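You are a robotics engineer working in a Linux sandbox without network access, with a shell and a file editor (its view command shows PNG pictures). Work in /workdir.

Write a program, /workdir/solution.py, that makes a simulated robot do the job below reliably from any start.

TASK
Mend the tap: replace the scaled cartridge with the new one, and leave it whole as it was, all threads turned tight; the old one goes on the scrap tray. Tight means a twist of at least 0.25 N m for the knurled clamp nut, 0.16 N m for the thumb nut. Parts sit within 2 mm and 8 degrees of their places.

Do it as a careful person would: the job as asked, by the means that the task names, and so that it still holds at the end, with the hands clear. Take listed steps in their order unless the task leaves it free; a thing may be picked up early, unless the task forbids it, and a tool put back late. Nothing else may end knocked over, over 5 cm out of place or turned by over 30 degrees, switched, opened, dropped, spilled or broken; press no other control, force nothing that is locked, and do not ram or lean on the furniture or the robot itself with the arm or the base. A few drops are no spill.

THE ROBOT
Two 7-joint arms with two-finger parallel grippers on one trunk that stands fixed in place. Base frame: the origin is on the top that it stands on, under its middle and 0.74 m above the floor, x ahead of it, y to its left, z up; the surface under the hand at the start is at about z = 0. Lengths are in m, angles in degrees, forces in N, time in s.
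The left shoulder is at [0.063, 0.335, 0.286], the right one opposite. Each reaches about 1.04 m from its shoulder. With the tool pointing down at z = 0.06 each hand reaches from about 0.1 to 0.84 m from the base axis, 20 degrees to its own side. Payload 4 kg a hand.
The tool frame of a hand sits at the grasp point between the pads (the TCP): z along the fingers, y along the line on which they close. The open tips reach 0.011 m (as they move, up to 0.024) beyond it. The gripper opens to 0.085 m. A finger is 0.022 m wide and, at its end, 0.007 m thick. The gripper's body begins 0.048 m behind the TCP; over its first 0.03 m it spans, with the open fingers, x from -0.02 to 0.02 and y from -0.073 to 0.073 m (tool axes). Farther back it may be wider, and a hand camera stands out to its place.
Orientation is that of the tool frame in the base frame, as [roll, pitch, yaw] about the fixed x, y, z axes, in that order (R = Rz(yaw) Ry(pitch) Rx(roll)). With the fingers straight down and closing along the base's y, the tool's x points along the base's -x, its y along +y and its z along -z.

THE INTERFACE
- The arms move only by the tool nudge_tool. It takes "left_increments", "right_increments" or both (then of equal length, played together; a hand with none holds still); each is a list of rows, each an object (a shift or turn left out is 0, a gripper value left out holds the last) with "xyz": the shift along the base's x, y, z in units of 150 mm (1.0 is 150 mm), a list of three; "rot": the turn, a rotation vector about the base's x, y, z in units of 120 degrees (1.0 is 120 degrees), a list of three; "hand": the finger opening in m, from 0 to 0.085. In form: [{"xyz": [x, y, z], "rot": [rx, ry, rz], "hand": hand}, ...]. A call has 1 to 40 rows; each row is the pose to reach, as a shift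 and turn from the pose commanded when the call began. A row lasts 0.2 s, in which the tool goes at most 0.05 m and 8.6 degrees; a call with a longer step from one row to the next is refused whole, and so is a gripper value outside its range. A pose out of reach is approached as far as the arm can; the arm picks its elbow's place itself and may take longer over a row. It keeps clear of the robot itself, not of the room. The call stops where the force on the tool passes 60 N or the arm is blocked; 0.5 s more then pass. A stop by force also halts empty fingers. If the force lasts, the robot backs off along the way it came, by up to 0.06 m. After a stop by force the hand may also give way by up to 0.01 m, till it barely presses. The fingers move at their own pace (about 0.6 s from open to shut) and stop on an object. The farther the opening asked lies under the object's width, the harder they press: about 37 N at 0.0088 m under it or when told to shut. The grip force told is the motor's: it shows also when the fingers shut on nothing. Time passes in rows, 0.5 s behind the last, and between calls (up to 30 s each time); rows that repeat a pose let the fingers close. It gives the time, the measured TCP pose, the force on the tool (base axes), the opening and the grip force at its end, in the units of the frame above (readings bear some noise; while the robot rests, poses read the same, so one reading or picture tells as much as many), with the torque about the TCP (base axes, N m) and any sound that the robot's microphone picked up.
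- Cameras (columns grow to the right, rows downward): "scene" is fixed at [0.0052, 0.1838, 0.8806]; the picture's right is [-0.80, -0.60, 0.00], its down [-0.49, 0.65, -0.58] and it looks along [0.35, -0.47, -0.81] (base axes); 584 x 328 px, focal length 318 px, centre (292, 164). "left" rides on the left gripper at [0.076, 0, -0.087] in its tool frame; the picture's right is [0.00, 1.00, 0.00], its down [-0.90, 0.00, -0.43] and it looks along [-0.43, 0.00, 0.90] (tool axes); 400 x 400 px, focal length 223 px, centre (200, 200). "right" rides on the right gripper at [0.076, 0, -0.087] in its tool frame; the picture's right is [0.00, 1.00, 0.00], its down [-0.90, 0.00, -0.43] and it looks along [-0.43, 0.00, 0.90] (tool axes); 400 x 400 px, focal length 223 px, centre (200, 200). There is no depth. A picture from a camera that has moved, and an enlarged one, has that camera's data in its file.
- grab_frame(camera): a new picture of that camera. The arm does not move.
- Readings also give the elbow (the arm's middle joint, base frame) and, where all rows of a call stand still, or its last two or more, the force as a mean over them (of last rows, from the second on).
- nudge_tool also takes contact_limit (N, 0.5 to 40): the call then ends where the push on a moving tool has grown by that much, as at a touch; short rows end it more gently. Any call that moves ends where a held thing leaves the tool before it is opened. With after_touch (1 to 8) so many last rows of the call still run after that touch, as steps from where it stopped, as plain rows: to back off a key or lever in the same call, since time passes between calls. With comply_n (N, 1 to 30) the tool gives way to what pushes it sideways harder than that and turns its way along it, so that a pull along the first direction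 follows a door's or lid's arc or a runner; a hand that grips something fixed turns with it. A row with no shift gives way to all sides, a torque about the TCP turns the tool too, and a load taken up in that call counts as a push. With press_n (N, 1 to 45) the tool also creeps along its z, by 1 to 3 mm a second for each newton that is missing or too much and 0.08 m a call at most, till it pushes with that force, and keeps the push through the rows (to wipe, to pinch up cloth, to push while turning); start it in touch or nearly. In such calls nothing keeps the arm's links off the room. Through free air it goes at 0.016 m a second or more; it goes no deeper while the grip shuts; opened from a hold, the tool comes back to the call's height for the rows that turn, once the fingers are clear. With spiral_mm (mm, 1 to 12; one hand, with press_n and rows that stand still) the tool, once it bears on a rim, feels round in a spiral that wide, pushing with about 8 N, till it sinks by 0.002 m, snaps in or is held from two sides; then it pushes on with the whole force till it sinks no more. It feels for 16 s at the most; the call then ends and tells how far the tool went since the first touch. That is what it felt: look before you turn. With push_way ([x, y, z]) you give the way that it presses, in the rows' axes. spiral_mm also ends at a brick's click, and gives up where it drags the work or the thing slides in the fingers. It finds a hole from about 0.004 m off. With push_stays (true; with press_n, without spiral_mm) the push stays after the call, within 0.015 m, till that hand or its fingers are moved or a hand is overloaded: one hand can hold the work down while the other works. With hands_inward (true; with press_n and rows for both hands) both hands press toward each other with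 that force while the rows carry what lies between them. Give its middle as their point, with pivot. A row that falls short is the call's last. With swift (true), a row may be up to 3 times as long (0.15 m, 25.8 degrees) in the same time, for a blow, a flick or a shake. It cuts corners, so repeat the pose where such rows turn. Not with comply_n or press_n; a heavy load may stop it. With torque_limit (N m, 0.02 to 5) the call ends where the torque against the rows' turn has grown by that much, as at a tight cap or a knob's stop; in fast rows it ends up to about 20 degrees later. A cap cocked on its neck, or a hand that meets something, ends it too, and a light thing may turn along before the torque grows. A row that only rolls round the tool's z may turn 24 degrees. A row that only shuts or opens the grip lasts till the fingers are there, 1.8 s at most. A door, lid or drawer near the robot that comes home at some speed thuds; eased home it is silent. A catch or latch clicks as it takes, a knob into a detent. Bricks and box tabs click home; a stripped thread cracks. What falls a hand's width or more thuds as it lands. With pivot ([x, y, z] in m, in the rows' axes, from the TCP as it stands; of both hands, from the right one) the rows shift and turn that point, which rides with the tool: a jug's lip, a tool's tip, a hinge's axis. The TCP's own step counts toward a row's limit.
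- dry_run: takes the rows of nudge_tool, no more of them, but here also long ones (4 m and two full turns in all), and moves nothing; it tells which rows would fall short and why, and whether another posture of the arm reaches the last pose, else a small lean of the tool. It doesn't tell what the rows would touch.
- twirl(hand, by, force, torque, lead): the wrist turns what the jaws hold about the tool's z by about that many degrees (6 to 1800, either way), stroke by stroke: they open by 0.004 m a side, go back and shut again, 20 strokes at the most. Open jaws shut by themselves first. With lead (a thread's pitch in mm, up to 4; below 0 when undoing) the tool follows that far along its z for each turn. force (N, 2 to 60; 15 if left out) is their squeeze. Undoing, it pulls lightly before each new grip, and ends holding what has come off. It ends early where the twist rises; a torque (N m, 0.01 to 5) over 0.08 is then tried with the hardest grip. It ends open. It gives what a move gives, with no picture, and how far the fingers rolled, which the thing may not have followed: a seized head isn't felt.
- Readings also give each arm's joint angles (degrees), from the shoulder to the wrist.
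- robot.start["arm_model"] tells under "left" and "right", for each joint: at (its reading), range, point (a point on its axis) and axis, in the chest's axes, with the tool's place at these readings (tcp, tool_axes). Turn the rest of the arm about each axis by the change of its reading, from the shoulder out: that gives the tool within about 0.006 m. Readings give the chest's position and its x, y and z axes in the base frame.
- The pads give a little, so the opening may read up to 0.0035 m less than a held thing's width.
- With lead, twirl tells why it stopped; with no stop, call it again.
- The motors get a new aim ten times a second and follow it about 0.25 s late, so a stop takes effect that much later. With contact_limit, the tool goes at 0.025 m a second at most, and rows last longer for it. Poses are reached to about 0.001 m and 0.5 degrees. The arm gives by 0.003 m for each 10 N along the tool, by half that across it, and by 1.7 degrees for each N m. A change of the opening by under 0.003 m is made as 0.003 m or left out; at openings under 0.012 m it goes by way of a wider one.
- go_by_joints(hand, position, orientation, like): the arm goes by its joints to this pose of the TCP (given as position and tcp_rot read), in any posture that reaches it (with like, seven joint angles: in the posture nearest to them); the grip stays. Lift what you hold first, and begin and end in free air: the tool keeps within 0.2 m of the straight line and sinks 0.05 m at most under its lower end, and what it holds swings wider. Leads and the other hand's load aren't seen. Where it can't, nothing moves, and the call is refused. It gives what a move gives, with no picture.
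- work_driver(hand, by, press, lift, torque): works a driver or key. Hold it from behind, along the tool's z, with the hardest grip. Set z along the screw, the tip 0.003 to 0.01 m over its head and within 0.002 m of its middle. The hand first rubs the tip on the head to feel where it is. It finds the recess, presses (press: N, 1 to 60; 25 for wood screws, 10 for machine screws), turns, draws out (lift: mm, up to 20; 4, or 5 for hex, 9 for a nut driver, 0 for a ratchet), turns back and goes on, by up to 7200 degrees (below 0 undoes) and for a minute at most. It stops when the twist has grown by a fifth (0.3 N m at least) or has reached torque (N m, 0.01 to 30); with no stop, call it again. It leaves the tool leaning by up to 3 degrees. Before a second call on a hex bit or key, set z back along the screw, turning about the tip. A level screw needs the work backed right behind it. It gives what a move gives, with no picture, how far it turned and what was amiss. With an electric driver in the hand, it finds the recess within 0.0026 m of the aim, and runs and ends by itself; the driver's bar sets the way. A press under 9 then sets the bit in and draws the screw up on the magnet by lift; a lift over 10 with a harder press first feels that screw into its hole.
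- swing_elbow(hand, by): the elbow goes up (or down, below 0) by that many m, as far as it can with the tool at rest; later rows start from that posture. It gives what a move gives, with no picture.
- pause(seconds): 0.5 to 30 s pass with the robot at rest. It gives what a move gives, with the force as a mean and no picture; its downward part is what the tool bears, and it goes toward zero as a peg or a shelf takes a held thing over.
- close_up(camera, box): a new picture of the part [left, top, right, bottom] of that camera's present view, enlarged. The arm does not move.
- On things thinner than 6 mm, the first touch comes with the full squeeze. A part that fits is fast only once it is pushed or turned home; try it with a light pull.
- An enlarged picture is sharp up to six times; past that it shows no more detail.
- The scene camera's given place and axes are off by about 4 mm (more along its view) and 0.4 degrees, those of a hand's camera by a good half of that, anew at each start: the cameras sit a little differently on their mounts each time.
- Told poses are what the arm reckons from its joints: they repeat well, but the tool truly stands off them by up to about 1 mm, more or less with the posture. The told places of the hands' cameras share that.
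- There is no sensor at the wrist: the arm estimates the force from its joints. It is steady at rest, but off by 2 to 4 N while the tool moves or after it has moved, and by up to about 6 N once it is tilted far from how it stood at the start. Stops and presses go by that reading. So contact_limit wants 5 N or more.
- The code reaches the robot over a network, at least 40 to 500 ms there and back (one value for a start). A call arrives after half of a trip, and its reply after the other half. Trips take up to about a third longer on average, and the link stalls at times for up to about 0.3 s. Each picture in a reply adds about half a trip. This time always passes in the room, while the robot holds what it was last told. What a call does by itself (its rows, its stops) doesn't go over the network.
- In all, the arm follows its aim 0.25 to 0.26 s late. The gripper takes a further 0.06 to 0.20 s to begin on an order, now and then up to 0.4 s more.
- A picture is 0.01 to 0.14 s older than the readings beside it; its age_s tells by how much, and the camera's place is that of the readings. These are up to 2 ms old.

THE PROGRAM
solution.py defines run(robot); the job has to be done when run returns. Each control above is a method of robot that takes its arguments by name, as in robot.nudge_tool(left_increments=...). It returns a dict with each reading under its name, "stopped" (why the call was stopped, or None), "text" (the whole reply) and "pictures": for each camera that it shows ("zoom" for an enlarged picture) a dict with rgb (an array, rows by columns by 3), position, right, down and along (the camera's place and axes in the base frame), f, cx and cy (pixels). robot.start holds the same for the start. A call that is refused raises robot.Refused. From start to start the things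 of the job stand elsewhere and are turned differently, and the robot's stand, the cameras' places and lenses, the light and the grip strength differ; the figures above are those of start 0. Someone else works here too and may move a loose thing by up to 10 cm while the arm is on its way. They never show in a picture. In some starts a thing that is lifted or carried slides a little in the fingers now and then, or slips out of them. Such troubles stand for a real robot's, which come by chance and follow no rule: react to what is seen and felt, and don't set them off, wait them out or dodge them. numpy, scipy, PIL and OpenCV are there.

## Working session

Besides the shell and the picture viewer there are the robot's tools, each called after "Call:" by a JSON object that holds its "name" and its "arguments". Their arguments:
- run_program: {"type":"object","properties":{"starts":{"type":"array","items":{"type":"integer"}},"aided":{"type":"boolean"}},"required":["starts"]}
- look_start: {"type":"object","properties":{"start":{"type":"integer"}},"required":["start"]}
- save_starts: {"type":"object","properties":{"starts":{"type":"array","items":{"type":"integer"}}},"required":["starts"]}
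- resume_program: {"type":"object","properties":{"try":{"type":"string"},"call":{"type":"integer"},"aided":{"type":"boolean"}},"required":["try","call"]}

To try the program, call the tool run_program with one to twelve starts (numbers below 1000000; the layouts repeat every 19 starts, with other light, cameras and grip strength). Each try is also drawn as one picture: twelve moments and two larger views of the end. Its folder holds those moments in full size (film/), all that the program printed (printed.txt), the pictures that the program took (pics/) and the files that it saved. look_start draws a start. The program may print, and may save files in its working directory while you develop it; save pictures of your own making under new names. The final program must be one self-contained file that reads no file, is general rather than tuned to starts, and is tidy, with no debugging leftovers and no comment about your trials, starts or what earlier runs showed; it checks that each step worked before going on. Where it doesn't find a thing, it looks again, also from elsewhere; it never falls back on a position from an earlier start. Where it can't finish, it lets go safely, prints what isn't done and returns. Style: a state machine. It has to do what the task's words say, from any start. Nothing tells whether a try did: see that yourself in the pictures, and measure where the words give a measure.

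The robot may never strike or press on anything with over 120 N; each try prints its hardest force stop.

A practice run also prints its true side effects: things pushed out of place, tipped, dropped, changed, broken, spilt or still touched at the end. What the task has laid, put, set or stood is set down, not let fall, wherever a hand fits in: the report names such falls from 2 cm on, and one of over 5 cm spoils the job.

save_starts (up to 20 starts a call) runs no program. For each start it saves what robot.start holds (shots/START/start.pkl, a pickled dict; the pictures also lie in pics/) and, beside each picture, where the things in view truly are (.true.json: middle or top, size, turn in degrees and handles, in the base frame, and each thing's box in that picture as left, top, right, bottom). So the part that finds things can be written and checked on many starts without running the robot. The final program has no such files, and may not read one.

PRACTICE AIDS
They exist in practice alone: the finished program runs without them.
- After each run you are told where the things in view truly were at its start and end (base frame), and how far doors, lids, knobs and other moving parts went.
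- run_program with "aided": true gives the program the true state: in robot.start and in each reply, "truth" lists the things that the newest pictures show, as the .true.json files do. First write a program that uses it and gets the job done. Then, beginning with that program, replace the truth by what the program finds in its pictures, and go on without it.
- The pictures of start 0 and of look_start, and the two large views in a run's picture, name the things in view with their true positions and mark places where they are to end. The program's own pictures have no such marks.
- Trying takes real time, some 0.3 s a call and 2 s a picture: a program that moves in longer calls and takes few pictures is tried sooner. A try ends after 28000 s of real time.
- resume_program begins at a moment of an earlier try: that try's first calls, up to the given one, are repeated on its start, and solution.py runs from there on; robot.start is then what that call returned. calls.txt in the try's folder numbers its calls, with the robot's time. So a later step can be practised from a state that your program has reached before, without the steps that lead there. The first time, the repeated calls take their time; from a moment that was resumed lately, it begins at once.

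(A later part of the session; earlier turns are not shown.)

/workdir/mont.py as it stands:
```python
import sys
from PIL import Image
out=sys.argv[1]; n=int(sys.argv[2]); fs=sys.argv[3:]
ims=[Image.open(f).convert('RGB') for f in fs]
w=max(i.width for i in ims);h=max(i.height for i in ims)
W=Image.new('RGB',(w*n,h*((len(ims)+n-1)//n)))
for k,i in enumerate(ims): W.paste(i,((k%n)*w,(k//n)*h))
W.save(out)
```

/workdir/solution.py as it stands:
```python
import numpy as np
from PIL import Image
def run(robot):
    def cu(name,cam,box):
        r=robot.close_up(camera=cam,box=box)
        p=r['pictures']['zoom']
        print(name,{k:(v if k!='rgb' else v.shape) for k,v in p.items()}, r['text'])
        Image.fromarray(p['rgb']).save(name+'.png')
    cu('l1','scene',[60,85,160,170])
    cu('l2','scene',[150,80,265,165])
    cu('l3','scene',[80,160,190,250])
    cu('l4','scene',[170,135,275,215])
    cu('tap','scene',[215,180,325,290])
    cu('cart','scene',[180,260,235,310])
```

View /workdir/v/a.png

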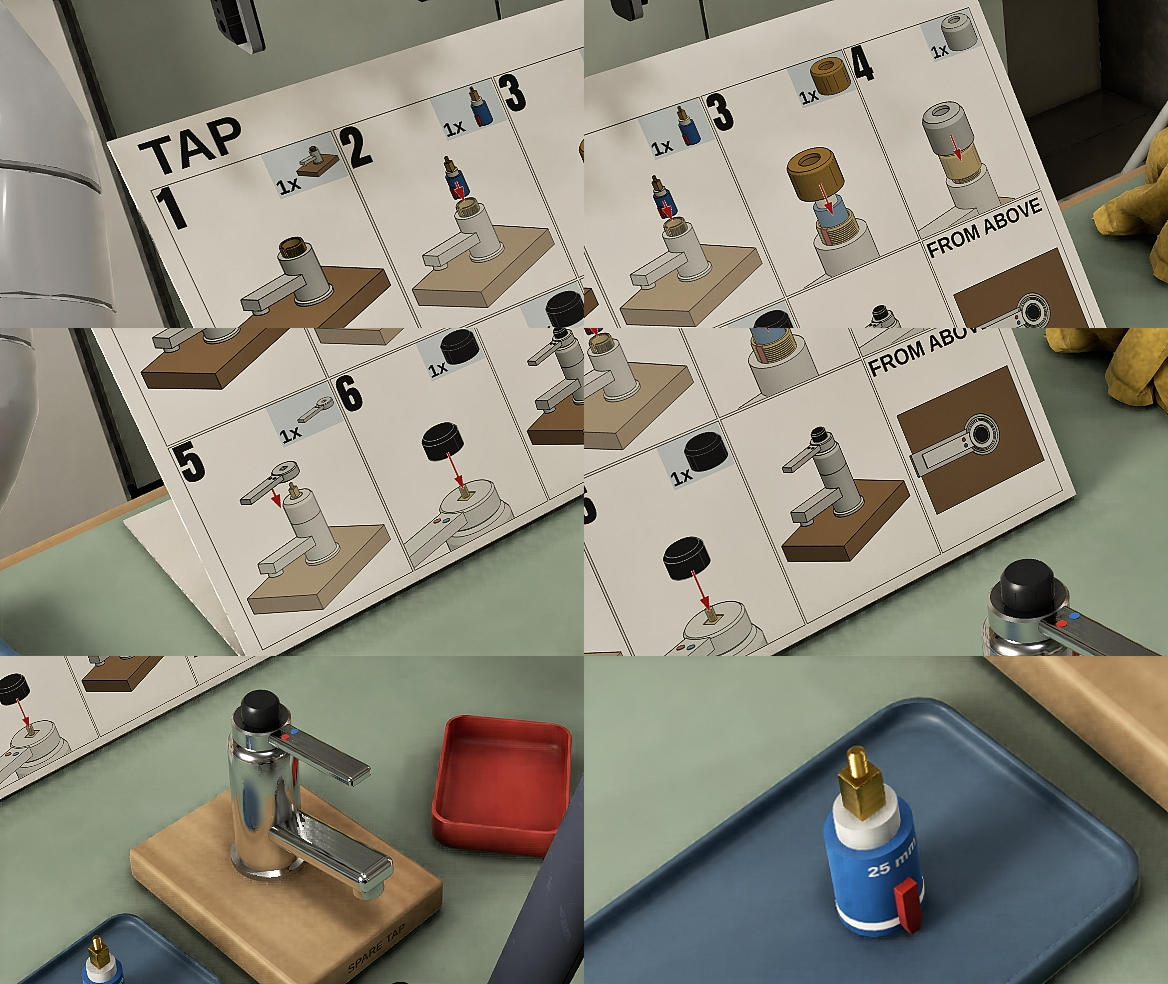

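```bash
cd /workdir; mkdir -p dev; cat > dev/xlib.py <<'E'
import numpy as np, pickle
from PIL import Image
from scipy.spatial.transform import Rotation as Rot
np.set_printoptions(precision=4,suppress=True,linewidth=200)
def down(az,tilt=0.0):
    """tool down, tool x at azimuth az; tilt about tool y (positive: tool z leans toward tool x)"""
    return (Rot.from_euler('z',az,degrees=True)*Rot.from_euler('x',180,degrees=True)*Rot.from_euler('y',tilt,degrees=True)).as_matrix()
CAM=np.array([0.076,0,-0.087]); LOOK=np.array([-0.43,0,0.903])
class Arm:
    def __init__(s,robot,hand):
        s.robot=robot;s.h=hand;s.take(robot.start);s.sync()
    def take(s,r):
        h=s.h;s.r=r
        if h+'_position' not in r: 
            r=s.robot.pause(seconds=0.5); s.r=r
        s.p=np.array(r[h+'_position']);s.R=Rot.from_euler('xyz',r[h+'_tcp_rot'],degrees=True).as_matrix()
        s.f=np.array(r[h+'_contact_force']);s.m=np.array(r[h+'_moment']);s.w=r[h+'_opening'];s.g=r[h+'_gripper_force'];s.q=np.array(r[h+'_joint angles'])
        return r
    def sync(s): s.cp=s.p.copy();s.cR=s.R.copy()
    def show(s,tag):
        print(tag,'t',s.r['t'],'p',s.p,'err',(s.p-s.cp)*1000,'rot',s.r[s.h+'_tcp_rot'],'f',s.f,'m',s.m,'w',s.w,'g',s.g,'q7',s.q[6],'stop',s.r['stopped'])
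        ex=[l for l in s.r['text'].split('\n') if not l.startswith(('left_','right_','chest','t:'))]
        if ex: print('    ',ex)
    def rows(s,rows,**kw):
        return s.take(s.robot.nudge_tool(**{s.h+'_increments':rows},**kw))
    def az(s): return np.degrees(np.arctan2(s.cR[1,1],s.cR[0,1]))+90
    def move(s,p=None,R=None,w=None,step=0.04,turn=None,hold=0,**kw):
        p=s.cp if p is None else np.array(p,float)
        if turn is None:
            R=s.cR if R is None else R
            rv=Rot.from_matrix(R@s.cR.T).as_rotvec(degrees=True)
        else:
            rv=np.array([0,0,turn],float);R=Rot.from_rotvec(rv,degrees=True).as_matrix()@s.cR
        d=p-s.cp
        n=int(max(1,np.ceil(np.linalg.norm(d)/step),np.ceil(np.linalg.norm(rv)/8.3)))
        rows=[]
        for k in list(range(1,n+1))+[n]*hold:
            row={'xyz':(d*k/n/0.15).tolist(),'rot':(rv*k/n/120).tolist()}
            if w is not None: row['hand']=w
            rows.append(row)
        r=s.rows(rows,**kw)
        s.cp=p.copy();s.cR=R.copy()
        if r['stopped'] or 'press_n' in kw or 'comply_n' in kw: s.show('  (sync)');s.sync()
        return r
    def grip(s,w): return s.rows([{'hand':w}])
    def view(s,target,R,dist):
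        s.move(np.array(target)-R@(CAM+LOOK*dist),R)
    def snap(s,name,target=None,size=0.06,cam=None):
        cam=cam or s.h
        if target is None:
            r=s.robot.grab_frame(camera=cam);pic=r['pictures'][cam]
        else:
            if cam=='scene':
                c=s.robot.start['pictures']['scene'] if 'scene' in s.robot.start.get('pictures',{}) else s.robot.grab_frame(camera=cam)['pictures'][cam]
                d=np.array(target)-c['position'];z=d@c['along'];u=c['cx']+c['f']*d@c['right']/z;v=c['cy']+c['f']*d@c['down']/z;f=c['f']
            else:
                d=s.R.T@(np.array(target)-s.p)-CAM;z=d@LOOK;f=223.4
                u=200+f*d[1]/z;v=200+f*(d@np.array([-0.903,0,-0.43]))/z
            h=max(size/2*f/z,20)
            r=s.robot.close_up(camera=cam,box=[int(round(x)) for x in (u-h,v-h,u+h,v+h)]);pic=r['pictures']['zoom']
        Image.fromarray(pic['rgb']).save(name+'.png')
        pickle.dump(dict(pic,p=s.p,R=s.R,w=s.w,truth=r.get('truth')),open(name+'.pkl','wb'))
        return r
E
cat > dev/e1.py <<'E'
def run(robot):
    a=Arm(robot,'left')
    tap=np.array([0.308,-0.14,0.0])
    a.move([0.33,-0.05,0.33]);a.show('a')
    for az in (-180,-90,0,90):
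        a.move(tap+[0,0,0.22],down(az));a.show('az%d'%az)
        a.snap('top%d'%az,tap+[0,0,0.16],0.06)
        if az in(-180,0): a.snap('full%d'%az)
    a.move(tap+[0,0,0.25],down(0))
    a.move(tap+[0,0,0.25],down(-90))
    a.move(tap+[0,0,0.19],down(-90),w=0.04);a.show('pre')
E
cat dev/xlib.py dev/e1.py > solution.py
```

```text
(no output)
```

Call:
{"name": "run_program", "arguments": {"starts": [0], "aided": true}}

```text
start 0: the program ran to its end; ended at 20 s after 14 calls; force stops 0; side effects: none; picture: runs/003_start0/film.png
truly, at the start (base frame, m): new cartridge middle [0.266, 0.008, 0.036], turned -88.0 degrees; tap lever middle [0.27, -0.14, 0.149], turned -90.0 degrees; dome cover middle [0.308, -0.14, 0.12], turned -90.0 degrees; thumb nut middle [0.308, -0.14, 0.159], turned -90.0 degrees; scrap tray middle [0.248, -0.362, 0.014], turned -21.0 degrees; mixer tap leaflet middle [0.561, -0.24, 0.133], turned -91.0 degrees; folded blue t-shirt middle [0.594, 0.244, 0.03], turned 91.0 degrees; folded grey t-shirt middle [0.598, 0.251, 0.01], turned 89.0 degrees; spare mixer tap middle [0.29, -0.14, 0.058], turned -90.0 degrees; blue spares tray middle [0.267, 0.028, 0.006], turned -88.0 degrees; yellow whale t-shirt middle [0.604, -0.547, 0.033], its own corners (two of the hem, then the upper outer ends) [[0.692, -0.512, 0.013], [0.61, -0.507, 0.002], [0.527, -0.479, 0.004], [0.639, -0.639, 0.001]], the middle of its top edge [0.523, -0.585, 0.006], 21% lying open
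truly, at the end (base frame, m): new cartridge middle [0.266, 0.008, 0.036], turned -88.0 degrees; tap lever middle [0.27, -0.14, 0.149], turned -90.0 degrees; dome cover middle [0.308, -0.14, 0.12], turned -90.0 degrees; thumb nut middle [0.308, -0.14, 0.159], turned -90.0 degrees; scrap tray middle [0.248, -0.362, 0.014], turned -21.0 degrees; spare mixer tap middle [0.29, -0.14, 0.058], turned -90.0 degrees; blue spares tray middle [0.267, 0.028, 0.006], turned -88.0 degrees; mixer tap leaflet middle [0.561, -0.24, 0.133], turned -91.0 degrees; yellow whale t-shirt middle [0.604, -0.547, 0.033], its own corners (two of the hem, then the upper outer ends) [[0.692, -0.512, 0.013], [0.61, -0.507, 0.002], [0.527, -0.479, 0.004], [0.639, -0.639, 0.001]], the middle of its top edge [0.523, -0.585, 0.006], 21% lying open
a t 1.9 p [ 0.3297 -0.0497  0.3305] err [-0.3  0.3  0.5] rot [180.0, 0.2, -180.0] f [ 1.2 -0.4 -1.6] m [ 0.06  0.38 -0.02] w 0.0853 g 0.1 q7 120.1 stop None
     ["left joints allow a turn about the tool's z of: [60.0, -350.0]"]
az-180 t 3.3 p [ 0.3082 -0.1405  0.22  ] err [ 0.2 -0.5  0. ] rot [179.9, 0.1, -180.0] f [0.7 1.1 0. ] m [-0.22  0.22  0.08] w 0.0853 g 0.1 q7 111.2 stop None
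     ["left joints allow a turn about the tool's z of: [100.0, -330.0]"]
az-90 t 6.5 p [ 0.308  -0.1402  0.2204] err [ 0.  -0.2  0.4] rot [179.9, 0.2, -90.1] f [2.  0.7 0.3] m [-0.25  0.34  0.02] w 0.0853 g 0.0 q7 31.2 stop None
     ["left joints allow a turn about the tool's z of: [190.0, -240.0]"]
az0 t 9.7 p [ 0.308  -0.1399  0.2201] err [0.  0.1 0.1] rot [179.8, 0.0, 0.2] f [ 0.9  2.4 -0.6] m [-0.34  0.24  0.01] w 0.0853 g 0.1 q7 -49.2 stop None
     ["left joints allow a turn about the tool's z of: [280.0, -150.0]"]
az90 t 12.9 p [ 0.3077 -0.1401  0.22  ] err [-0.3 -0.1  0. ] rot [-180.0, 0.1, 89.9] f [ 2.2  2.7 -2.1] m [-0.45  0.35  0.01] w 0.0853 g 0.2 q7 -127.9 stop None
     ["left joints allow a turn about the tool's z of: [360.0, -60.0]"]
pre t 20.4 p [ 0.3076 -0.1396  0.1896] err [-0.4  0.4 -0.4] rot [179.8, 0.0, -90.1] f [1.2 1.5 0. ] m [-0.42  0.15  0.05] w 0.0396 g 0.1 q7 32.4 stop None
     ["left joints allow a turn about the tool's z of: [190.0, -240.0]"]
```

```bash
cd /workdir/runs/003_start0; cat calls.txt | cut -c1-150; python3 ../../mont.py ../../v/a.png 3 top-180.png top-90.png full-180.png top0.png top90.png full0.png
```

```text
1 1.9 s nudge_tool
2 3.3 s nudge_tool
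3 3.4 s close_up
4 3.6 s grab_frame
5 6.5 s nudge_tool
6 6.6 s close_up
7 9.7 s nudge_tool
8 9.8 s close_up
9 10.0 s grab_frame
10 12.9 s nudge_tool
11 13.0 s close_up
12 16.1 s nudge_tool
13 18.9 s nudge_tool
14 20.4 s nudge_tool
```

View /workdir/v/a.png

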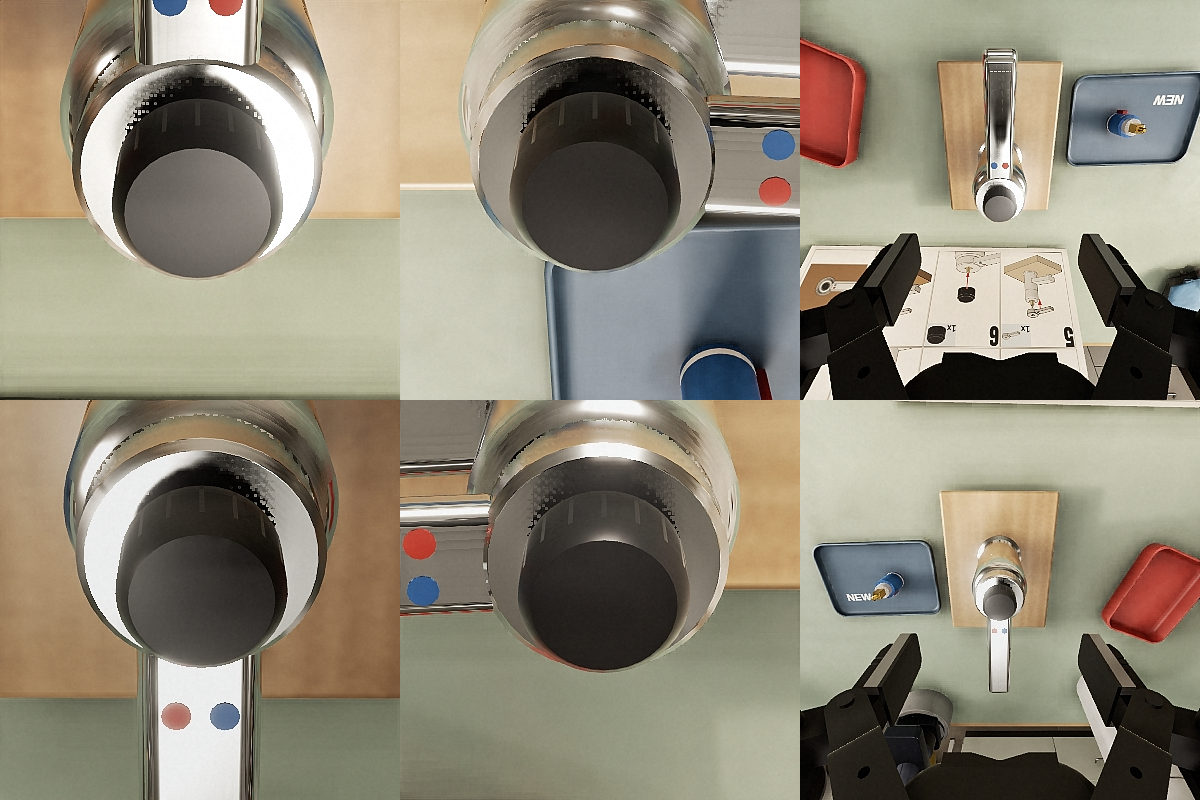

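```bash
cd /workdir; cat > dev/e2.py <<'E'
def tr(r,names=('thumb nut',)):
    for t in (r.get('truth') or []):
        if any(n in t['name'] for n in names): print('   T',t)
def run(robot):
    a=Arm(robot,'left')
    tap=np.array([0.308,-0.14,0.0])
    a.cp=tap+[0,0,0.19];a.cR=down(-90)
    a.move(tap+[0,0,0.1785]);a.show('dn')
    r=a.snap('g0',tap+[0,0,0.16],0.06);print(type(r['truth']));tr(r)
    for k in range(6):
        r=a.take(robot.twirl(hand='left',by=-360,lead=-1.0,force=40));a.show('tw');
        if k==0: print(r.keys())
        r=a.snap('g%d'%(k+1),tap+[0,0,0.16],0.06);tr(r)
        if a.g>5: break
E
cat dev/xlib.py dev/e2.py > solution.py
```

```text
(no output)
```

Call:
{"name": "resume_program", "arguments": {"try": "003_start0", "call": 14, "aided": true}}

```text
start 0: the program ran to its end; ended at 193 s after 12 calls; force stops 0; side effects: tap thumb nut is still touched; picture: runs/004_start0/film.png
truly, at the start (base frame, m): new cartridge middle [0.266, 0.008, 0.036], turned -88.0 degrees; tap lever middle [0.27, -0.14, 0.149], turned -90.0 degrees; dome cover middle [0.308, -0.14, 0.12], turned -90.0 degrees; thumb nut middle [0.308, -0.14, 0.159], turned -90.0 degrees; scrap tray middle [0.248, -0.362, 0.014], turned -21.0 degrees; mixer tap leaflet middle [0.561, -0.24, 0.133], turned -91.0 degrees; folded blue t-shirt middle [0.594, 0.244, 0.03], turned 91.0 degrees; folded grey t-shirt middle [0.598, 0.251, 0.01], turned 89.0 degrees; spare mixer tap middle [0.29, -0.14, 0.058], turned -90.0 degrees; blue spares tray middle [0.267, 0.028, 0.006], turned -88.0 degrees; yellow whale t-shirt middle [0.604, -0.547, 0.033], its own corners (two of the hem, then the upper outer ends) [[0.692, -0.512, 0.013], [0.61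, -0.507, 0.002], [0.527, -0.479, 0.004], [0.639, -0.639, 0.001]], the middle of its top edge [0.523, -0.585, 0.006], 21% lying open
truly, at the end (base frame, m): new cartridge middle [0.266, 0.008, 0.036], turned -88.0 degrees; tap lever middle [0.27, -0.14, 0.147], turned -90.0 degrees; dome cover middle [0.308, -0.14, 0.12], turned -90.0 degrees; thumb nut middle [0.308, -0.14, 0.167], turned 139.0 degrees; scrap tray middle [0.248, -0.362, 0.014], turned -21.0 degrees; spare mixer tap middle [0.291, -0.14, 0.058], turned -90.0 degrees; blue spares tray middle [0.267, 0.028, 0.006], turned -88.0 degrees; mixer tap leaflet middle [0.561, -0.24, 0.133], turned -91.0 degrees; yellow whale t-shirt middle [0.604, -0.547, 0.033], its own corners (two of the hem, then the upper outer ends) [[0.692, -0.512, 0.013], [0.61, -0.507, 0.002], [0.527, -0.479, 0.004], [0.639, -0.639, 0.001]], the middle of its top edge [0.523, -0.585, 0.006], 21% lying open
s allow a turn about the tool's z of: [190.0, -240.0]"]
<class 'list'>
   T {'name': 'thumb nut', 'centre': [0.308, -0.14, 0.159], 'size': [0.025, 0.024, 0.014], 'yaw': -90.0, 'tilt': 0, 'foot_top_z': [0.152, 0.165]}
tw t 57.6 p [ 0.309  -0.1395  0.1789] err [1.  0.5 0.4] rot [180.0, 0.3, 89.1] f [-0.1  1.5 -2.1] m [-0.29 -0.12 -0.21] w 0.036 g 0.0 q7 -129.3 stop None
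     ['fingers rolled: -360.0', 'strokes: 4']
dict_keys(['stopped', 'text', 't', 'left_position', 'left_tcp_rot', 'left_contact_force', 'left_mean force', 'left_moment', 'left_opening', 'left_gripper_force', 'left_joint angles', 'left_elbow', 'right_position', 'right_tcp_rot', 'right_contact_force', 'right_mean force', 'right_moment', 'right_opening', 'right_gripper_force', 'right_joint angles', 'right_elbow', 'chest position', 'chest axes', 'fingers rolled', 'strokes', 'truth', 'pictures'])
   T {'name': 'thumb nut', 'centre': [0.308, -0.14, 0.159], 'size': [0.025, 0.024, 0.014], 'yaw': -90.0, 'tilt': 0, 'foot_top_z': [0.153, 0.166]}
tw t 95.8 p [ 0.3085 -0.1399  0.1799] err [0.5 0.1 1.4] rot [179.4, 0.7, 89.6] f [ 0.8  1.9 -1.8] m [-0.4   0.1  -0.04] w 0.036 g 0.1 q7 -134.7 stop None
     ['fingers rolled: -360.0', 'strokes: 3']
   T {'name': 'thumb nut', 'centre': [0.308, -0.14, 0.16], 'size': [0.025, 0.024, 0.014], 'yaw': -90.0, 'tilt': 0, 'foot_top_z': [0.154, 0.167]}
tw t 133.9 p [ 0.3084 -0.1395  0.1804] err [0.4 0.5 1.9] rot [179.0, 0.4, 89.1] f [ 1.9  0.6 -0.9] m [-0.04  0.31  0.01] w 0.036 g 0.1 q7 -136.6 stop None
     ['fingers rolled: -360.0', 'strokes: 3']
   T {'name': 'thumb nut', 'centre': [0.308, -0.14, 0.161], 'size': [0.025, 0.024, 0.014], 'yaw': -91.0, 'tilt': 0, 'foot_top_z': [0.154, 0.168]}
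tw t 172.3 p [ 0.3084 -0.1398  0.1811] err [0.4 0.2 2.6] rot [178.7, 0.2, 89.2] f [0.7 1.9 0.5] m [-0.27  0.23 -0.11] w 0.036 g 0.0 q7 -133.8 stop None
     ['fingers rolled: -360.0', 'strokes: 3']
   T {'name': 'thumb nut', 'centre': [0.308, -0.14, 0.162], 'size': [0.025, 0.024, 0.014], 'yaw': -91.0, 'tilt': 0, 'foot_top_z': [0.155, 0.169]}
tw t 193.1 p [ 0.308  -0.1402  0.1866] err [ 0.  -0.2  8.1] rot [179.0, 1.4, 139.1] f [ 2.1  0.4 -1.3] m [ 0.01  0.26 -0.1 ] w 0.0236 g 36.9 q7 -172.3 stop it has come off its thread and is still held
     ['fingers rolled: -230.0', 'strokes: 2', 'stopped: it has come off its thread and is still held']
   T {'name': 'thumb nut', 'centre': [0.308, -0.14, 0.167], 'size': [0.025, 0.024, 0.014], 'yaw': 139.0, 'tilt': 3, 'foot_top_z': [0.159, 0.174]}
```

```bash
cd /workdir; cat >> dev/xlib.py <<'E'
def tr(r,*names):
    for t in (r.get('truth') or []):
        if any(n in t['name'] for n in names): print('   T',{k:v for k,v in t.items() if k!='box'})
def settle(a,p,R,w=None):
    a.sync();a.move(p,R,w=w);a.sync();a.move(p,R)
E
cat > dev/e3.py <<'E'
def run(robot):
    a=Arm(robot,'left');b=Arm(robot,'right')
    tap=np.array([0.308,-0.14,0.0])
    a.move(tap+[0,0,0.23]);a.move(R=down(0));a.show('up')
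    tr(a.snap('inhand_nut',a.p-[0,0,0.02],0.06),'thumb','lever')
    b.move([0.32,-0.40,0.33],down(-90,-30))
    b.view(tap+[0,0,0.135],down(-90,-58),0.30);b.show('obs')
    b.snap('side_lever',tap+[-0.03,0,0.135],0.15)
    b.snap('side_lever2',tap+[0,0,0.135],0.08)
    b.snap('side_full')
    # park nut
    P=np.array([0.40,0.02,0])
    a.move(P+[0,0,0.23]);a.move(P+[0,0,0.04]);a.show('b')
    a.move(P+[0,0,0.02],step=0.002,contact_limit=6);a.show('touch')
    a.grip(0.045);a.move(P+[0,0,0.06]);tr(a.snap('park_nut',P+[0,0,0.01],0.06),'thumb')
    a.move(P+[0,0,0.23]);a.move(tap+[0,0,0.21],w=0.06)
    tr(a.snap('lever_top',tap+[0,0,0.15],0.06),'lever','cartr')
    settle(a,tap+[0,0,0.19],down(0))
    a.move(tap+[0,0,0.1625]);a.show('c');a.grip(0);a.show('grip lever')
    b.snap('side_grip',tap+[0,0,0.15],0.08)
    a.move(tap+[0,0,0.168],step=0.003);a.show('d')
    a.move(tap+[0,0,0.21],step=0.004,contact_limit=20);a.show('e')
    tr(a.snap('inhand_lever',a.p-[0,0,0.02],0.06),'lever','cartr','dome')
    tr(b.snap('side_lever3',tap+[0,0,0.17],0.09),'spare')
E
cat dev/xlib.py dev/e3.py > solution.py
```

```text
(no output)
```

```bash
cd /workdir; tail -3 runs/004_start0/calls.txt
```

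```text
24 172.4 s close_up
25 193.1 s twirl
26 193.2 s close_up
```

Call:
{"name": "resume_program", "arguments": {"try": "004_start0", "call": 25, "aided": true}}

```text
start 0: the program ran to its end; ended at 223 s after 26 calls; force stops 0; side effects: tap lever is still touched; picture: runs/005_start0/film.png
truly, at the start (base frame, m): new cartridge middle [0.266, 0.008, 0.036], turned -88.0 degrees; tap lever middle [0.27, -0.14, 0.149], turned -90.0 degrees; dome cover middle [0.308, -0.14, 0.12], turned -90.0 degrees; thumb nut middle [0.308, -0.14, 0.159], turned -90.0 degrees; scrap tray middle [0.248, -0.362, 0.014], turned -21.0 degrees; mixer tap leaflet middle [0.561, -0.24, 0.133], turned -91.0 degrees; folded blue t-shirt middle [0.594, 0.244, 0.03], turned 91.0 degrees; folded grey t-shirt middle [0.598, 0.251, 0.01], turned 89.0 degrees; spare mixer tap middle [0.29, -0.14, 0.058], turned -90.0 degrees; blue spares tray middle [0.267, 0.028, 0.006], turned -88.0 degrees; yellow whale t-shirt middle [0.604, -0.547, 0.033], its own corners (two of the hem, then the upper outer ends) [[0.692, -0.512, 0.013], [0.61, -0.507, 0.002], [0.527, -0.479, 0.004], [0.639, -0.639, 0.001]], the middle of its top edge [0.523, -0.585, 0.006], 21% lying open
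truly, at the end (base frame, m): new cartridge middle [0.266, 0.008, 0.036], turned -88.0 degrees; tap lever middle [0.27, -0.14, 0.195], turned -90.0 degrees; dome cover middle [0.308, -0.14, 0.12], turned -90.0 degrees; thumb nut middle [0.4, 0.02, 0.007], turned 0.0 degrees; scaled cartridge middle [0.307, -0.14, 0.128], turned -90.0 degrees; scrap tray middle [0.248, -0.362, 0.014], turned -21.0 degrees; spare mixer tap middle [0.291, -0.14, 0.058], turned -90.0 degrees; blue spares tray middle [0.267, 0.028, 0.006], turned -88.0 degrees; mixer tap leaflet middle [0.561, -0.24, 0.133], turned -91.0 degrees; yellow whale t-shirt middle [0.604, -0.547, 0.033], its own corners (two of the hem, then the upper outer ends) [[0.692, -0.512, 0.013], [0.61, -0.507, 0.002], [0.527, -0.479, 0.004], [0.639, -0.639, 0.001]], the middle of its top edge [0.523, -0.585, 0.006], 21% lying open
as was asked; the commanded pose now lies on the row's line, as far along as the tool got"]
   T {'name': 'thumb nut', 'centre': [0.4, 0.02, 0.007], 'size': [0.025, 0.024, 0.014], 'yaw': 0.0, 'tilt': 0, 'foot_top_z': [0.0, 0.014]}
   T {'name': 'new cartridge', 'centre': [0.266, 0.008, 0.036], 'size': [0.025, 0.028, 0.064], 'yaw': -88.0, 'tilt': 0, 'foot_top_z': [0.004, 0.068]}
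   T {'name': 'tap lever', 'centre': [0.27, -0.14, 0.147], 'size': [0.036, 0.111, 0.021], 'yaw': -90.0, 'tilt': 3, 'foot_top_z': [0.133, 0.161]}
   T {'name': 'scaled cartridge', 'centre': [0.307, -0.14, 0.128], 'size': [0.025, 0.028, 0.064], 'yaw': -90.0, 'tilt': 0, 'foot_top_z': [0.096, 0.16]}
c t 217.1 p [ 0.3084 -0.1407  0.1629] err [ 0.4 -0.7  0.4] rot [179.9, -0.3, -0.1] f [ 1.1  0.4 -0.8] m [-0.24  0.26 -0.01] w 0.06 g 0.1 q7 -50.3 stop None
     ["left joints allow a turn about the tool's z of: [280.0, -150.0]"]
grip lever t 218.8 p [ 0.3081 -0.1401  0.1623] err [ 0.1 -0.1 -0.2] rot [179.9, -0.2, 0.0] f [ 1.1  0.3 -0.8] m [-0.24  0.28  0.05] w 0.036 g 37.2 q7 -50.3 stop None
     ["left joints allow a turn about the tool's z of: [280.0, -150.0]"]
d t 220.0 p [ 0.3078 -0.1397  0.1675] err [-0.2  0.3 -0.5] rot [-180.0, -0.3, -0.1] f [ 1.   1.  -1.1] m [-0.29  0.26 -0.22] w 0.036 g 36.5 q7 -49.7 stop None
     ["left joints allow a turn about the tool's z of: [280.0, -150.0]"]
e t 222.8 p [ 0.3081 -0.1403  0.2106] err [ 0.1 -0.3  0.6] rot [179.9, -0.3, 0.0] f [ 2.5  1.7 -2. ] m [-0.42  0.4  -0.28] w 0.036 g 36.5 q7 -50.9 stop None
     ["left joints allow a turn about the tool's z of: [280.0, -150.0]"]
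   T {'name': 'new cartridge', 'centre': [0.266, 0.008, 0.036], 'size': [0.025, 0.028, 0.064], 'yaw': -88.0, 'tilt': 0, 'foot_top_z': [0.004, 0.068]}
   T {'name': 'tap lever', 'centre': [0.27, -0.14, 0.195], 'size': [0.036, 0.111, 0.021], 'yaw': -90.0, 'tilt': 3, 'foot_top_z': [0.181, 0.209]}
   T {'name': 'dome cover', 'centre': [0.308, -0.14, 0.12], 'size': [0.048, 0.046, 0.036], 'yaw': -90.0, 'tilt': 0, 'foot_top_z': [0.102, 0.138]}
   T {'name': 'scaled cartridge', 'centre': [0.307, -0.14, 0.128], 'size': [0.025, 0.028, 0.064], 'yaw': -90.0, 'tilt': 0, 'foot_top_z': [0.096, 0.16]}
   T {'name': 'spare mixer tap', 'centre': [0.291, -0.14, 0.058], 'size': [0.136, 0.185, 0.116], 'yaw': -90.0, 'tilt': 0, 'foot_top_z': [0.0, 0.116]}
   T {'name': 'blue spares tray', 'centre': [0.267, 0.028, 0.006], 'size': [0.16, 0.11, 0.011], 'yaw': -88.0, 'tilt': 0, 'foot_top_z': [0.0, 0.011]}
```

```bash
cd /workdir/runs/005_start0; head -14 printed.txt | cut -c1-400; python3 ../../mont.py ../../v/a.png 3 inhand_nut.png side_lever.png side_lever2.png side_full.png park_nut.png lever_top.png side_grip.png inhand_lever.png side_lever3.png
```

```text
up t 198.0 p [ 0.3079 -0.1407  0.2308] err [-0.1 -0.7  0.8] rot [180.0, 0.2, 0.2] f [ 0.9  0.  -1.3] m [-0.12  0.22  0.01] w 0.0236 g 36.7 q7 -50.8 stop None
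     ["left joints allow a turn about the tool's z of: [280.0, -150.0]"]
   T {'name': 'tap lever', 'centre': [0.27, -0.14, 0.147], 'size': [0.036, 0.111, 0.021], 'yaw': -90.0, 'tilt': 3, 'foot_top_z': [0.133, 0.161]}
   T {'name': 'thumb nut', 'centre': [0.307, -0.141, 0.211], 'size': [0.025, 0.024, 0.014], 'yaw': 0.0, 'tilt': 2, 'foot_top_z': [0.204, 0.218]}
obs t 202.9 p [ 0.3085 -0.3235  0.1874] err [ 0.5     0.5418 -0.1056] rot [179.7, 58.1, -90.2] f [-2.4  1.8 -1.9] m [-0.02 -0.14 -0.37] w 0.0853 g 0.0 q7 -4.6 stop None
     ["right joints allow a turn about the tool's z of: [200.0, -340.0]"]
b t 206.7 p [0.4001 0.0201 0.0399] err [ 0.1  0.1 -0.1] rot [-179.9, 0.2, 0.3] f [ 3.4  1.5 -1.3] m [-0.5   0.59  0.03] w 0.0236 g 37.0 q7 -23.0 stop None
     ["left joints allow a turn about the tool's z of: [270.0, -190.0]"]
  (sync) t 209.1 p [0.4004 0.0198 0.0267] err [ 0.4 -0.2  6.7] rot [-180.0, 0.2, 0.3] f [ 2.1 -0.3  0.1] m [-0.12  0.46  0.01] w 0.0236 g 36.8 q7 -22.4 stop stopped in row 9 (left hand): the force on the tool changed by as much as was asked; the commanded pose now lies on the row's line, as far along as the tool got
     ["left joints allow a turn about the tool's z of: [270.0, -190.0]", "stopped in row 9 (left hand): the force on the tool changed by as much as was asked; the commanded pose now lies on the row's line, as far along as the tool got"]
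touch t 209.1 p [0.4004 0.0198 0.0267] err [0. 0. 0.] rot [-180.0, 0.2, 0.3] f [ 2.1 -0.3  0.1] m [-0.12  0.46  0.01] w 0.0236 g 36.8 q7 -22.4 stop stopped in row 9 (left hand): the force on the tool changed by as much as was asked; the commanded pose now lies on the row's line, as far along as the tool got
     ["left joints allow a turn about the tool's z of: [270.0, -190.0]", "stopped in row 9 (left hand): the force on the tool changed by as much as was asked; the commanded pose now lies on the row's line, as far along as the tool got"]
   T {'name': 'thumb nut', 'centre': [0.4, 0.02, 0.007], 'size': [0.025, 0.024, 0.014], 'yaw': 0.0, 'tilt': 0, 'foot_top_z': [0.0, 0.014]}
   T {'name': 'new cartridge', 'centre': [0.266, 0.008, 0.036], 'size': [0.025, 0.028, 0.064], 'yaw': -88.0, 'tilt': 0, 'foot_top_z': [0.004, 0.068]}
```

View /workdir/v/a.png

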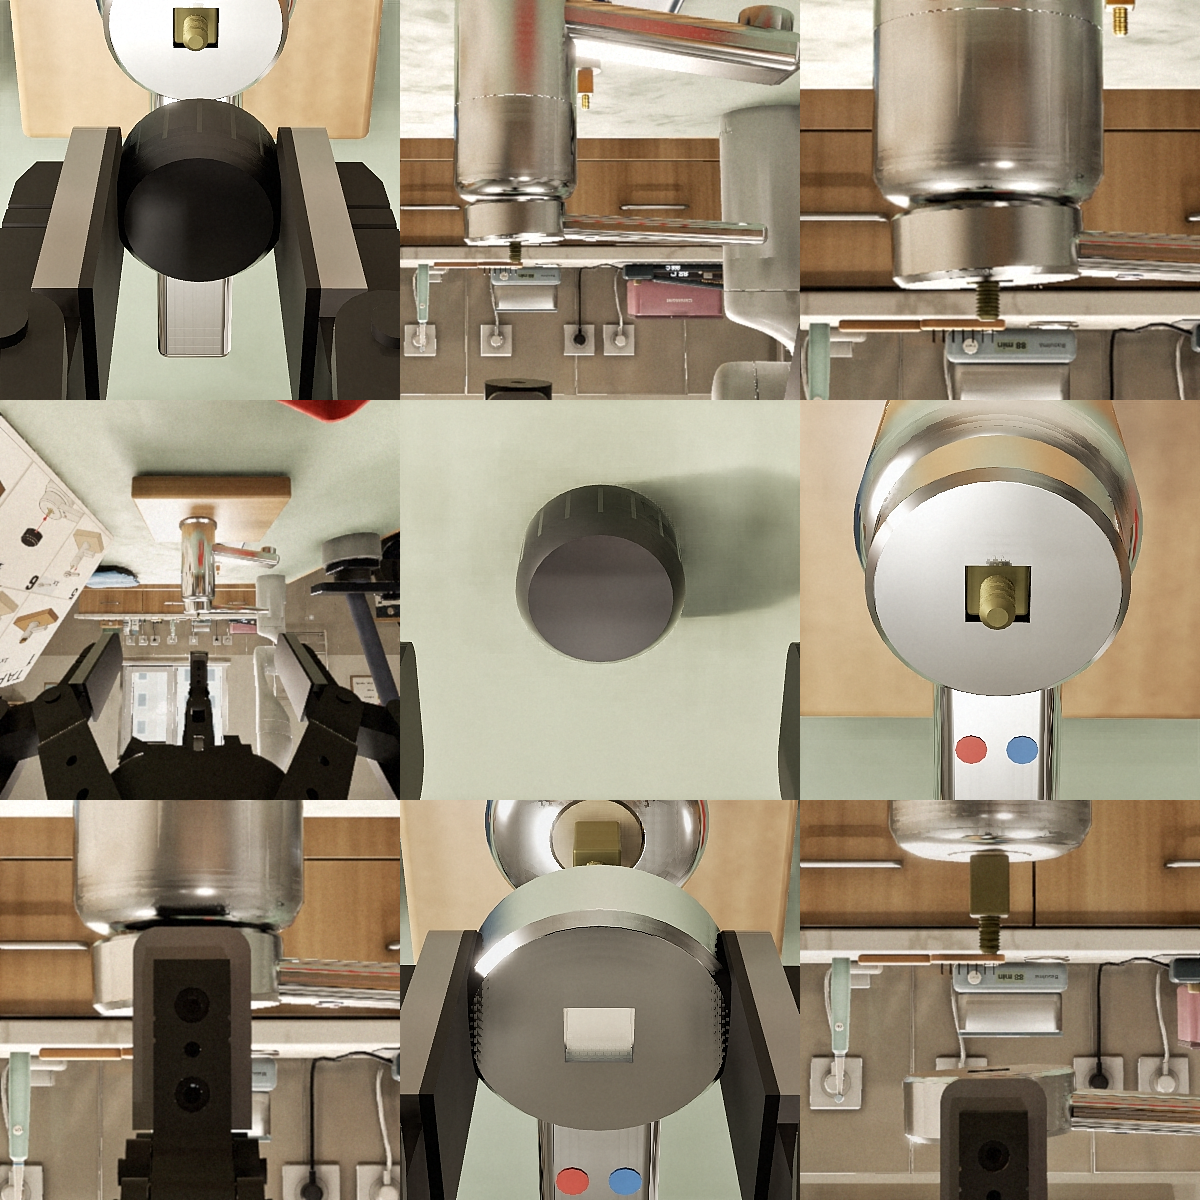

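```bash
cd /workdir; sed -i "s/if not l.startswith(('left_','right_','chest','t:'))/if not l.startswith(('left','right','chest','t:','stopped'))/; s/s.show('  (sync)');s.sync()/s.sync()/; s/'stop',s.r\['stopped'\])/'stop',str(s.r['stopped'])[:110])/" dev/xlib.py; cat > dev/e4.py <<'E'
def run(robot):
    a=Arm(robot,'left');b=Arm(robot,'right')
    tap=np.array([0.308,-0.14,0.0])
    P=np.array([0.42,0.13,0])
    a.move(P+[0,0,0.23],down(0));a.move(P+[0,0,0.05],down(0,-10));a.show('b')
    a.move(P+[0,0,0.02],step=0.002,contact_limit=6);a.show('touch')
    a.grip(0.06);a.move(P+[0,0,0.08],down(0));tr(a.snap('park_lever',P+[-0.03,0,0.01],0.16),'lever')
    a.move(P+[0,0,0.23]);a.move(tap+[0,0,0.20],w=0.07)
    tr(a.snap('dome_top',tap+[0,0,0.14],0.07),'dome')
    a.move(tap+[0,0,0.135]);a.show('c');a.grip(0);a.show('grip dome')
    a.move(tap+[0,0,0.14],step=0.002);a.show('d')
    a.move(tap+[0,0,0.21],step=0.004,contact_limit=30);a.show('e')
    tr(a.snap('inhand_dome',a.p-[0,0,0.01],0.07),'dome','clamp')
    tr(b.snap('side_clamp',tap+[0,0,0.135],0.08),'spare mi')
    P=np.array([0.40,-0.05,0])
    a.move(P+[0,0,0.21]);a.move(P+[0,0,0.045]);a.move(P+[0,0,0.02],step=0.002,contact_limit=6);a.show('touch')
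    a.grip(0.07);a.move(P+[0,0,0.08]);tr(a.snap('park_dome',P+[0,0,0.02],0.08),'dome')
    a.move(P+[0,0,0.21]);a.move(tap+[0,0,0.19],w=0.06)
    tr(a.snap('clamp_top',tap+[0,0,0.135],0.07),'clamp')
E
cat dev/xlib.py dev/e4.py > solution.py; tail -1 runs/005_start0/calls.txt
```

```text
51 223.1 s close_up
```

Call:
{"name": "resume_program", "arguments": {"try": "005_start0", "call": 49, "aided": true}}

```text
start 0: the program ran to its end; ended at 258 s after 24 calls; force stops 0; side effects: none; picture: runs/006_start0/film.png
truly, at the start (base frame, m): new cartridge middle [0.266, 0.008, 0.036], turned -88.0 degrees; tap lever middle [0.27, -0.14, 0.149], turned -90.0 degrees; dome cover middle [0.308, -0.14, 0.12], turned -90.0 degrees; thumb nut middle [0.308, -0.14, 0.159], turned -90.0 degrees; scrap tray middle [0.248, -0.362, 0.014], turned -21.0 degrees; mixer tap leaflet middle [0.561, -0.24, 0.133], turned -91.0 degrees; folded blue t-shirt middle [0.594, 0.244, 0.03], turned 91.0 degrees; folded grey t-shirt middle [0.598, 0.251, 0.01], turned 89.0 degrees; spare mixer tap middle [0.29, -0.14, 0.058], turned -90.0 degrees; blue spares tray middle [0.267, 0.028, 0.006], turned -88.0 degrees; yellow whale t-shirt middle [0.604, -0.547, 0.033], its own corners (two of the hem, then the upper outer ends) [[0.692, -0.512, 0.013], [0.61, -0.507, 0.002], [0.527, -0.479, 0.004], [0.639, -0.639, 0.001]], the middle of its top edge [0.523, -0.585, 0.006], 21% lying open
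truly, at the end (base frame, m): new cartridge middle [0.266, 0.008, 0.036], turned -88.0 degrees; tap lever middle [0.376, 0.129, 0.007], turned -90.0 degrees; knurled clamp nut middle [0.308, -0.139, 0.12], turned -90.0 degrees; dome cover middle [0.4, -0.05, 0.018], turned -90.0 degrees; thumb nut middle [0.4, 0.02, 0.007], turned 0.0 degrees; scaled cartridge middle [0.306, -0.139, 0.128], turned -90.0 degrees; scrap tray middle [0.248, -0.362, 0.014], turned -21.0 degrees; spare mixer tap middle [0.291, -0.139, 0.058], turned -90.0 degrees; blue spares tray middle [0.267, 0.028, 0.006], turned -88.0 degrees; mixer tap leaflet middle [0.561, -0.24, 0.133], turned -91.0 degrees; yellow whale t-shirt middle [0.604, -0.547, 0.033], its own corners (two of the hem, then the upper outer ends) [[0.692, -0.512, 0.013], [0.61, -0.507, 0.002], [0.527, -0.479, 0.004], [0.639, -0.639, 0.001]], the middle of its top edge [0.523, -0.585, 0.006], 21% lying open
b t 226.6 p [0.4201 0.1297 0.0497] err [ 0.1 -0.3 -0.3] rot [-180.0, 9.9, -0.2] f [ 0.2  0.5 -1.4] m [-0.38  0.11  0.06] w 0.036 g 36.3 q7 -4.3 stop None
touch t 230.0 p [0.4199 0.1298 0.0258] err [0. 0. 0.] rot [-180.0, 9.9, -0.2] f [ 1.7  2.6 -0.5] m [-0.61  0.45  0.17] w 0.036 g 37.0 q7 -3.2 stop stopped in row 14 (left hand): the force on the tool changed by as much as was asked; the commanded pose now l
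   T {'name': 'tap lever', 'centre': [0.376, 0.129, 0.007], 'size': [0.036, 0.111, 0.021], 'yaw': -90.0, 'tilt': 10, 'foot_top_z': [-0.013, 0.027]}
   T {'name': 'dome cover', 'centre': [0.308, -0.14, 0.12], 'size': [0.048, 0.046, 0.036], 'yaw': -90.0, 'tilt': 0, 'foot_top_z': [0.102, 0.138]}
c t 238.7 p [ 0.3081 -0.14    0.135 ] err [0.1 0.  0. ] rot [179.8, 0.1, 0.3] f [1.8 1.7 1.8] m [-0.16  0.32 -0.05] w 0.0704 g 0.1 q7 -48.5 stop None
grip dome t 240.3 p [ 0.3082 -0.1399  0.135 ] err [0.2 0.1 0. ] rot [179.9, 0.1, 0.3] f [1.9 2.  2. ] m [-0.19  0.36 -0.07] w 0.0476 g 36.5 q7 -48.5 stop None
d t 241.5 p [ 0.3082 -0.1398  0.135 ] err [ 0.2  0.2 -5. ] rot [179.9, 0.1, 0.3] f [ 3.4 -0.7 -7.8] m [-0.28  0.3  -0.06] w 0.0476 g 36.7 q7 -48.5 stop None
e t 245.7 p [ 0.3078 -0.1404  0.2106] err [-0.2 -0.4  0.6] rot [179.9, 0.1, 0.3] f [ 0.7  2.4 -1.9] m [-0.29  0.14 -0.19] w 0.0476 g 36.7 q7 -50.1 stop None
     ['heard: pop']
   T {'name': 'knurled clamp nut', 'centre': [0.308, -0.139, 0.12], 'size': [0.041, 0.039, 0.025], 'yaw': -90.0, 'tilt': 0, 'foot_top_z': [0.108, 0.133]}
   T {'name': 'dome cover', 'centre': [0.308, -0.14, 0.196], 'size': [0.048, 0.046, 0.036], 'yaw': -90.0, 'tilt': 0, 'foot_top_z': [0.178, 0.213]}
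   T {'name': 'spare mixer tap', 'centre': [0.291, -0.139, 0.058], 'size': [0.136, 0.185, 0.116], 'yaw': -90.0, 'tilt': 0, 'foot_top_z': [0.0, 0.116]}
touch t 251.7 p [ 0.3996 -0.0501  0.0328] err [0. 0. 0.] rot [179.9, 0.1, 0.3] f [ 1.2 -0.6  1.3] m [0.19 0.34 0.16] w 0.0476 g 37.1 q7 -30.0 stop stopped in row 9 (left hand): the force on the tool changed by as much as was asked; the commanded pose now li
   T {'name': 'dome cover', 'centre': [0.4, -0.05, 0.018], 'size': [0.048, 0.046, 0.036], 'yaw': -90.0, 'tilt': 0, 'foot_top_z': [0.0, 0.036]}
   T {'name': 'knurled clamp nut', 'centre': [0.308, -0.139, 0.12], 'size': [0.041, 0.039, 0.025], 'yaw': -90.0, 'tilt': 0, 'foot_top_z': [0.108, 0.133]}
```

```bash
cd /workdir/runs/006_start0; tail -2 calls.txt; python3 ../../mont.py ../../v/a.png 3 park_lever.png dome_top.png inhand_dome.png side_clamp.png park_dome.png clamp_top.png
```

```text
72 257.6 s nudge_tool
73 257.7 s close_up
```

View /workdir/v/a.png

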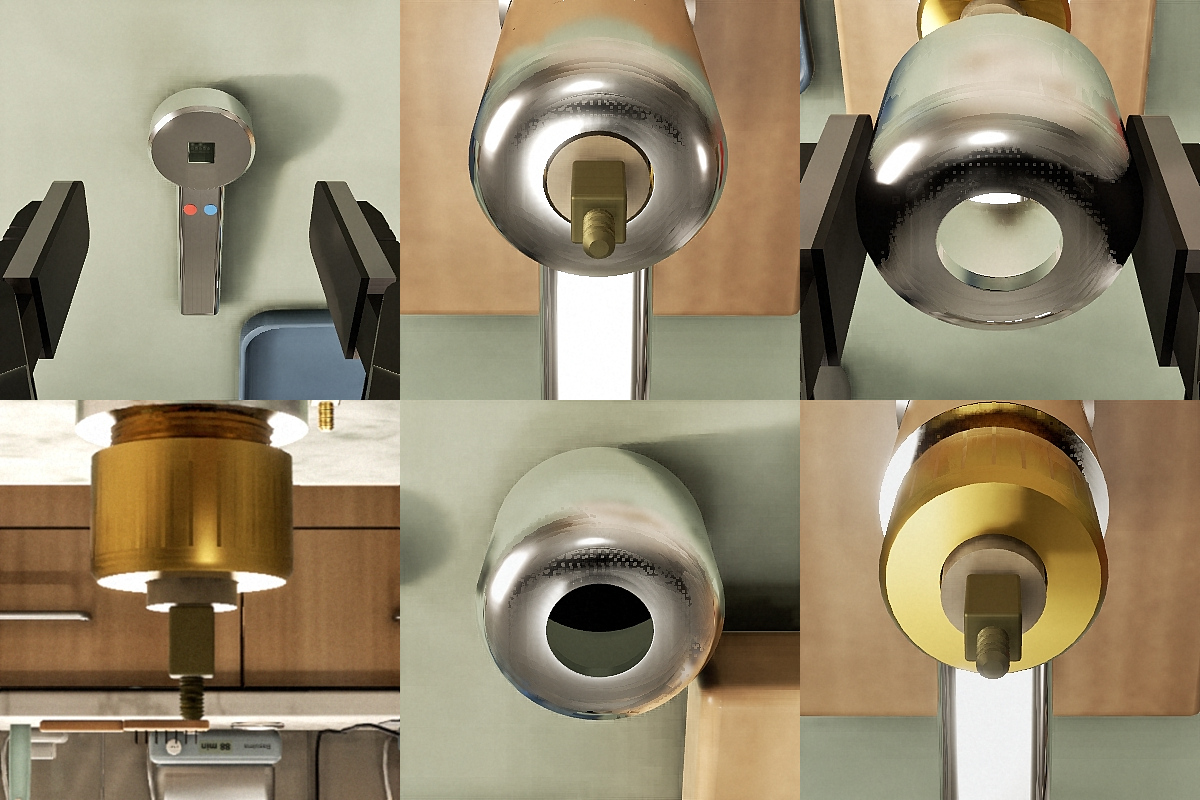

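```bash
cd /workdir; cat > dev/e5.py <<'E'
def run(robot):
    a=Arm(robot,'left');b=Arm(robot,'right')
    tap=np.array([0.3082,-0.1395,0.0])
    settle(a,tap+[0,0,0.17],down(-90),w=0.06)
    a.move(tap+[0,0,0.134]);a.show('dn')
    for k in range(8):
        r=a.take(robot.twirl(hand='left',by=-360,lead=-1.5,force=40));a.show('tw');
        r=b.snap('g%d'%(k+1),tap+[0,0,0.13],0.08);tr(r,'clamp','spare mi')
        if a.g>5: break
    a.sync();a.move(a.cp+[0,0,0.06],step=0.005,contact_limit=15);a.show('up')
    a.move(tap+[0,0,0.21],down(0))
    tr(a.snap('inhand_clamp',a.p-[0,0,0.01],0.07),'clamp')
    tr(b.snap('side_cart',tap+[0,0,0.135],0.08),'spare mi','scaled')
    P=np.array([0.36,0.20,0])
    a.move(P+[0,0,0.21]);a.move(P+[0,0,0.04]);a.move(P+[0,0,0.02],step=0.002,contact_limit=6);a.show('touch')
    a.grip(0.06);a.move(P+[0,0,0.08]);tr(a.snap('park_clamp',P+[0,0,0.02],0.08),'clamp')
    a.move(P+[0,0,0.21]);a.move(tap+[0,0,0.21],down(-90));a.move(tap+[-0.02,0,0.19],down(-180),w=0.06)
    tr(a.snap('cart_top',tap+[0,0,0.125],0.07),'scaled')
E
cat dev/xlib.py dev/e5.py > solution.py
```

```text
(no output)
```

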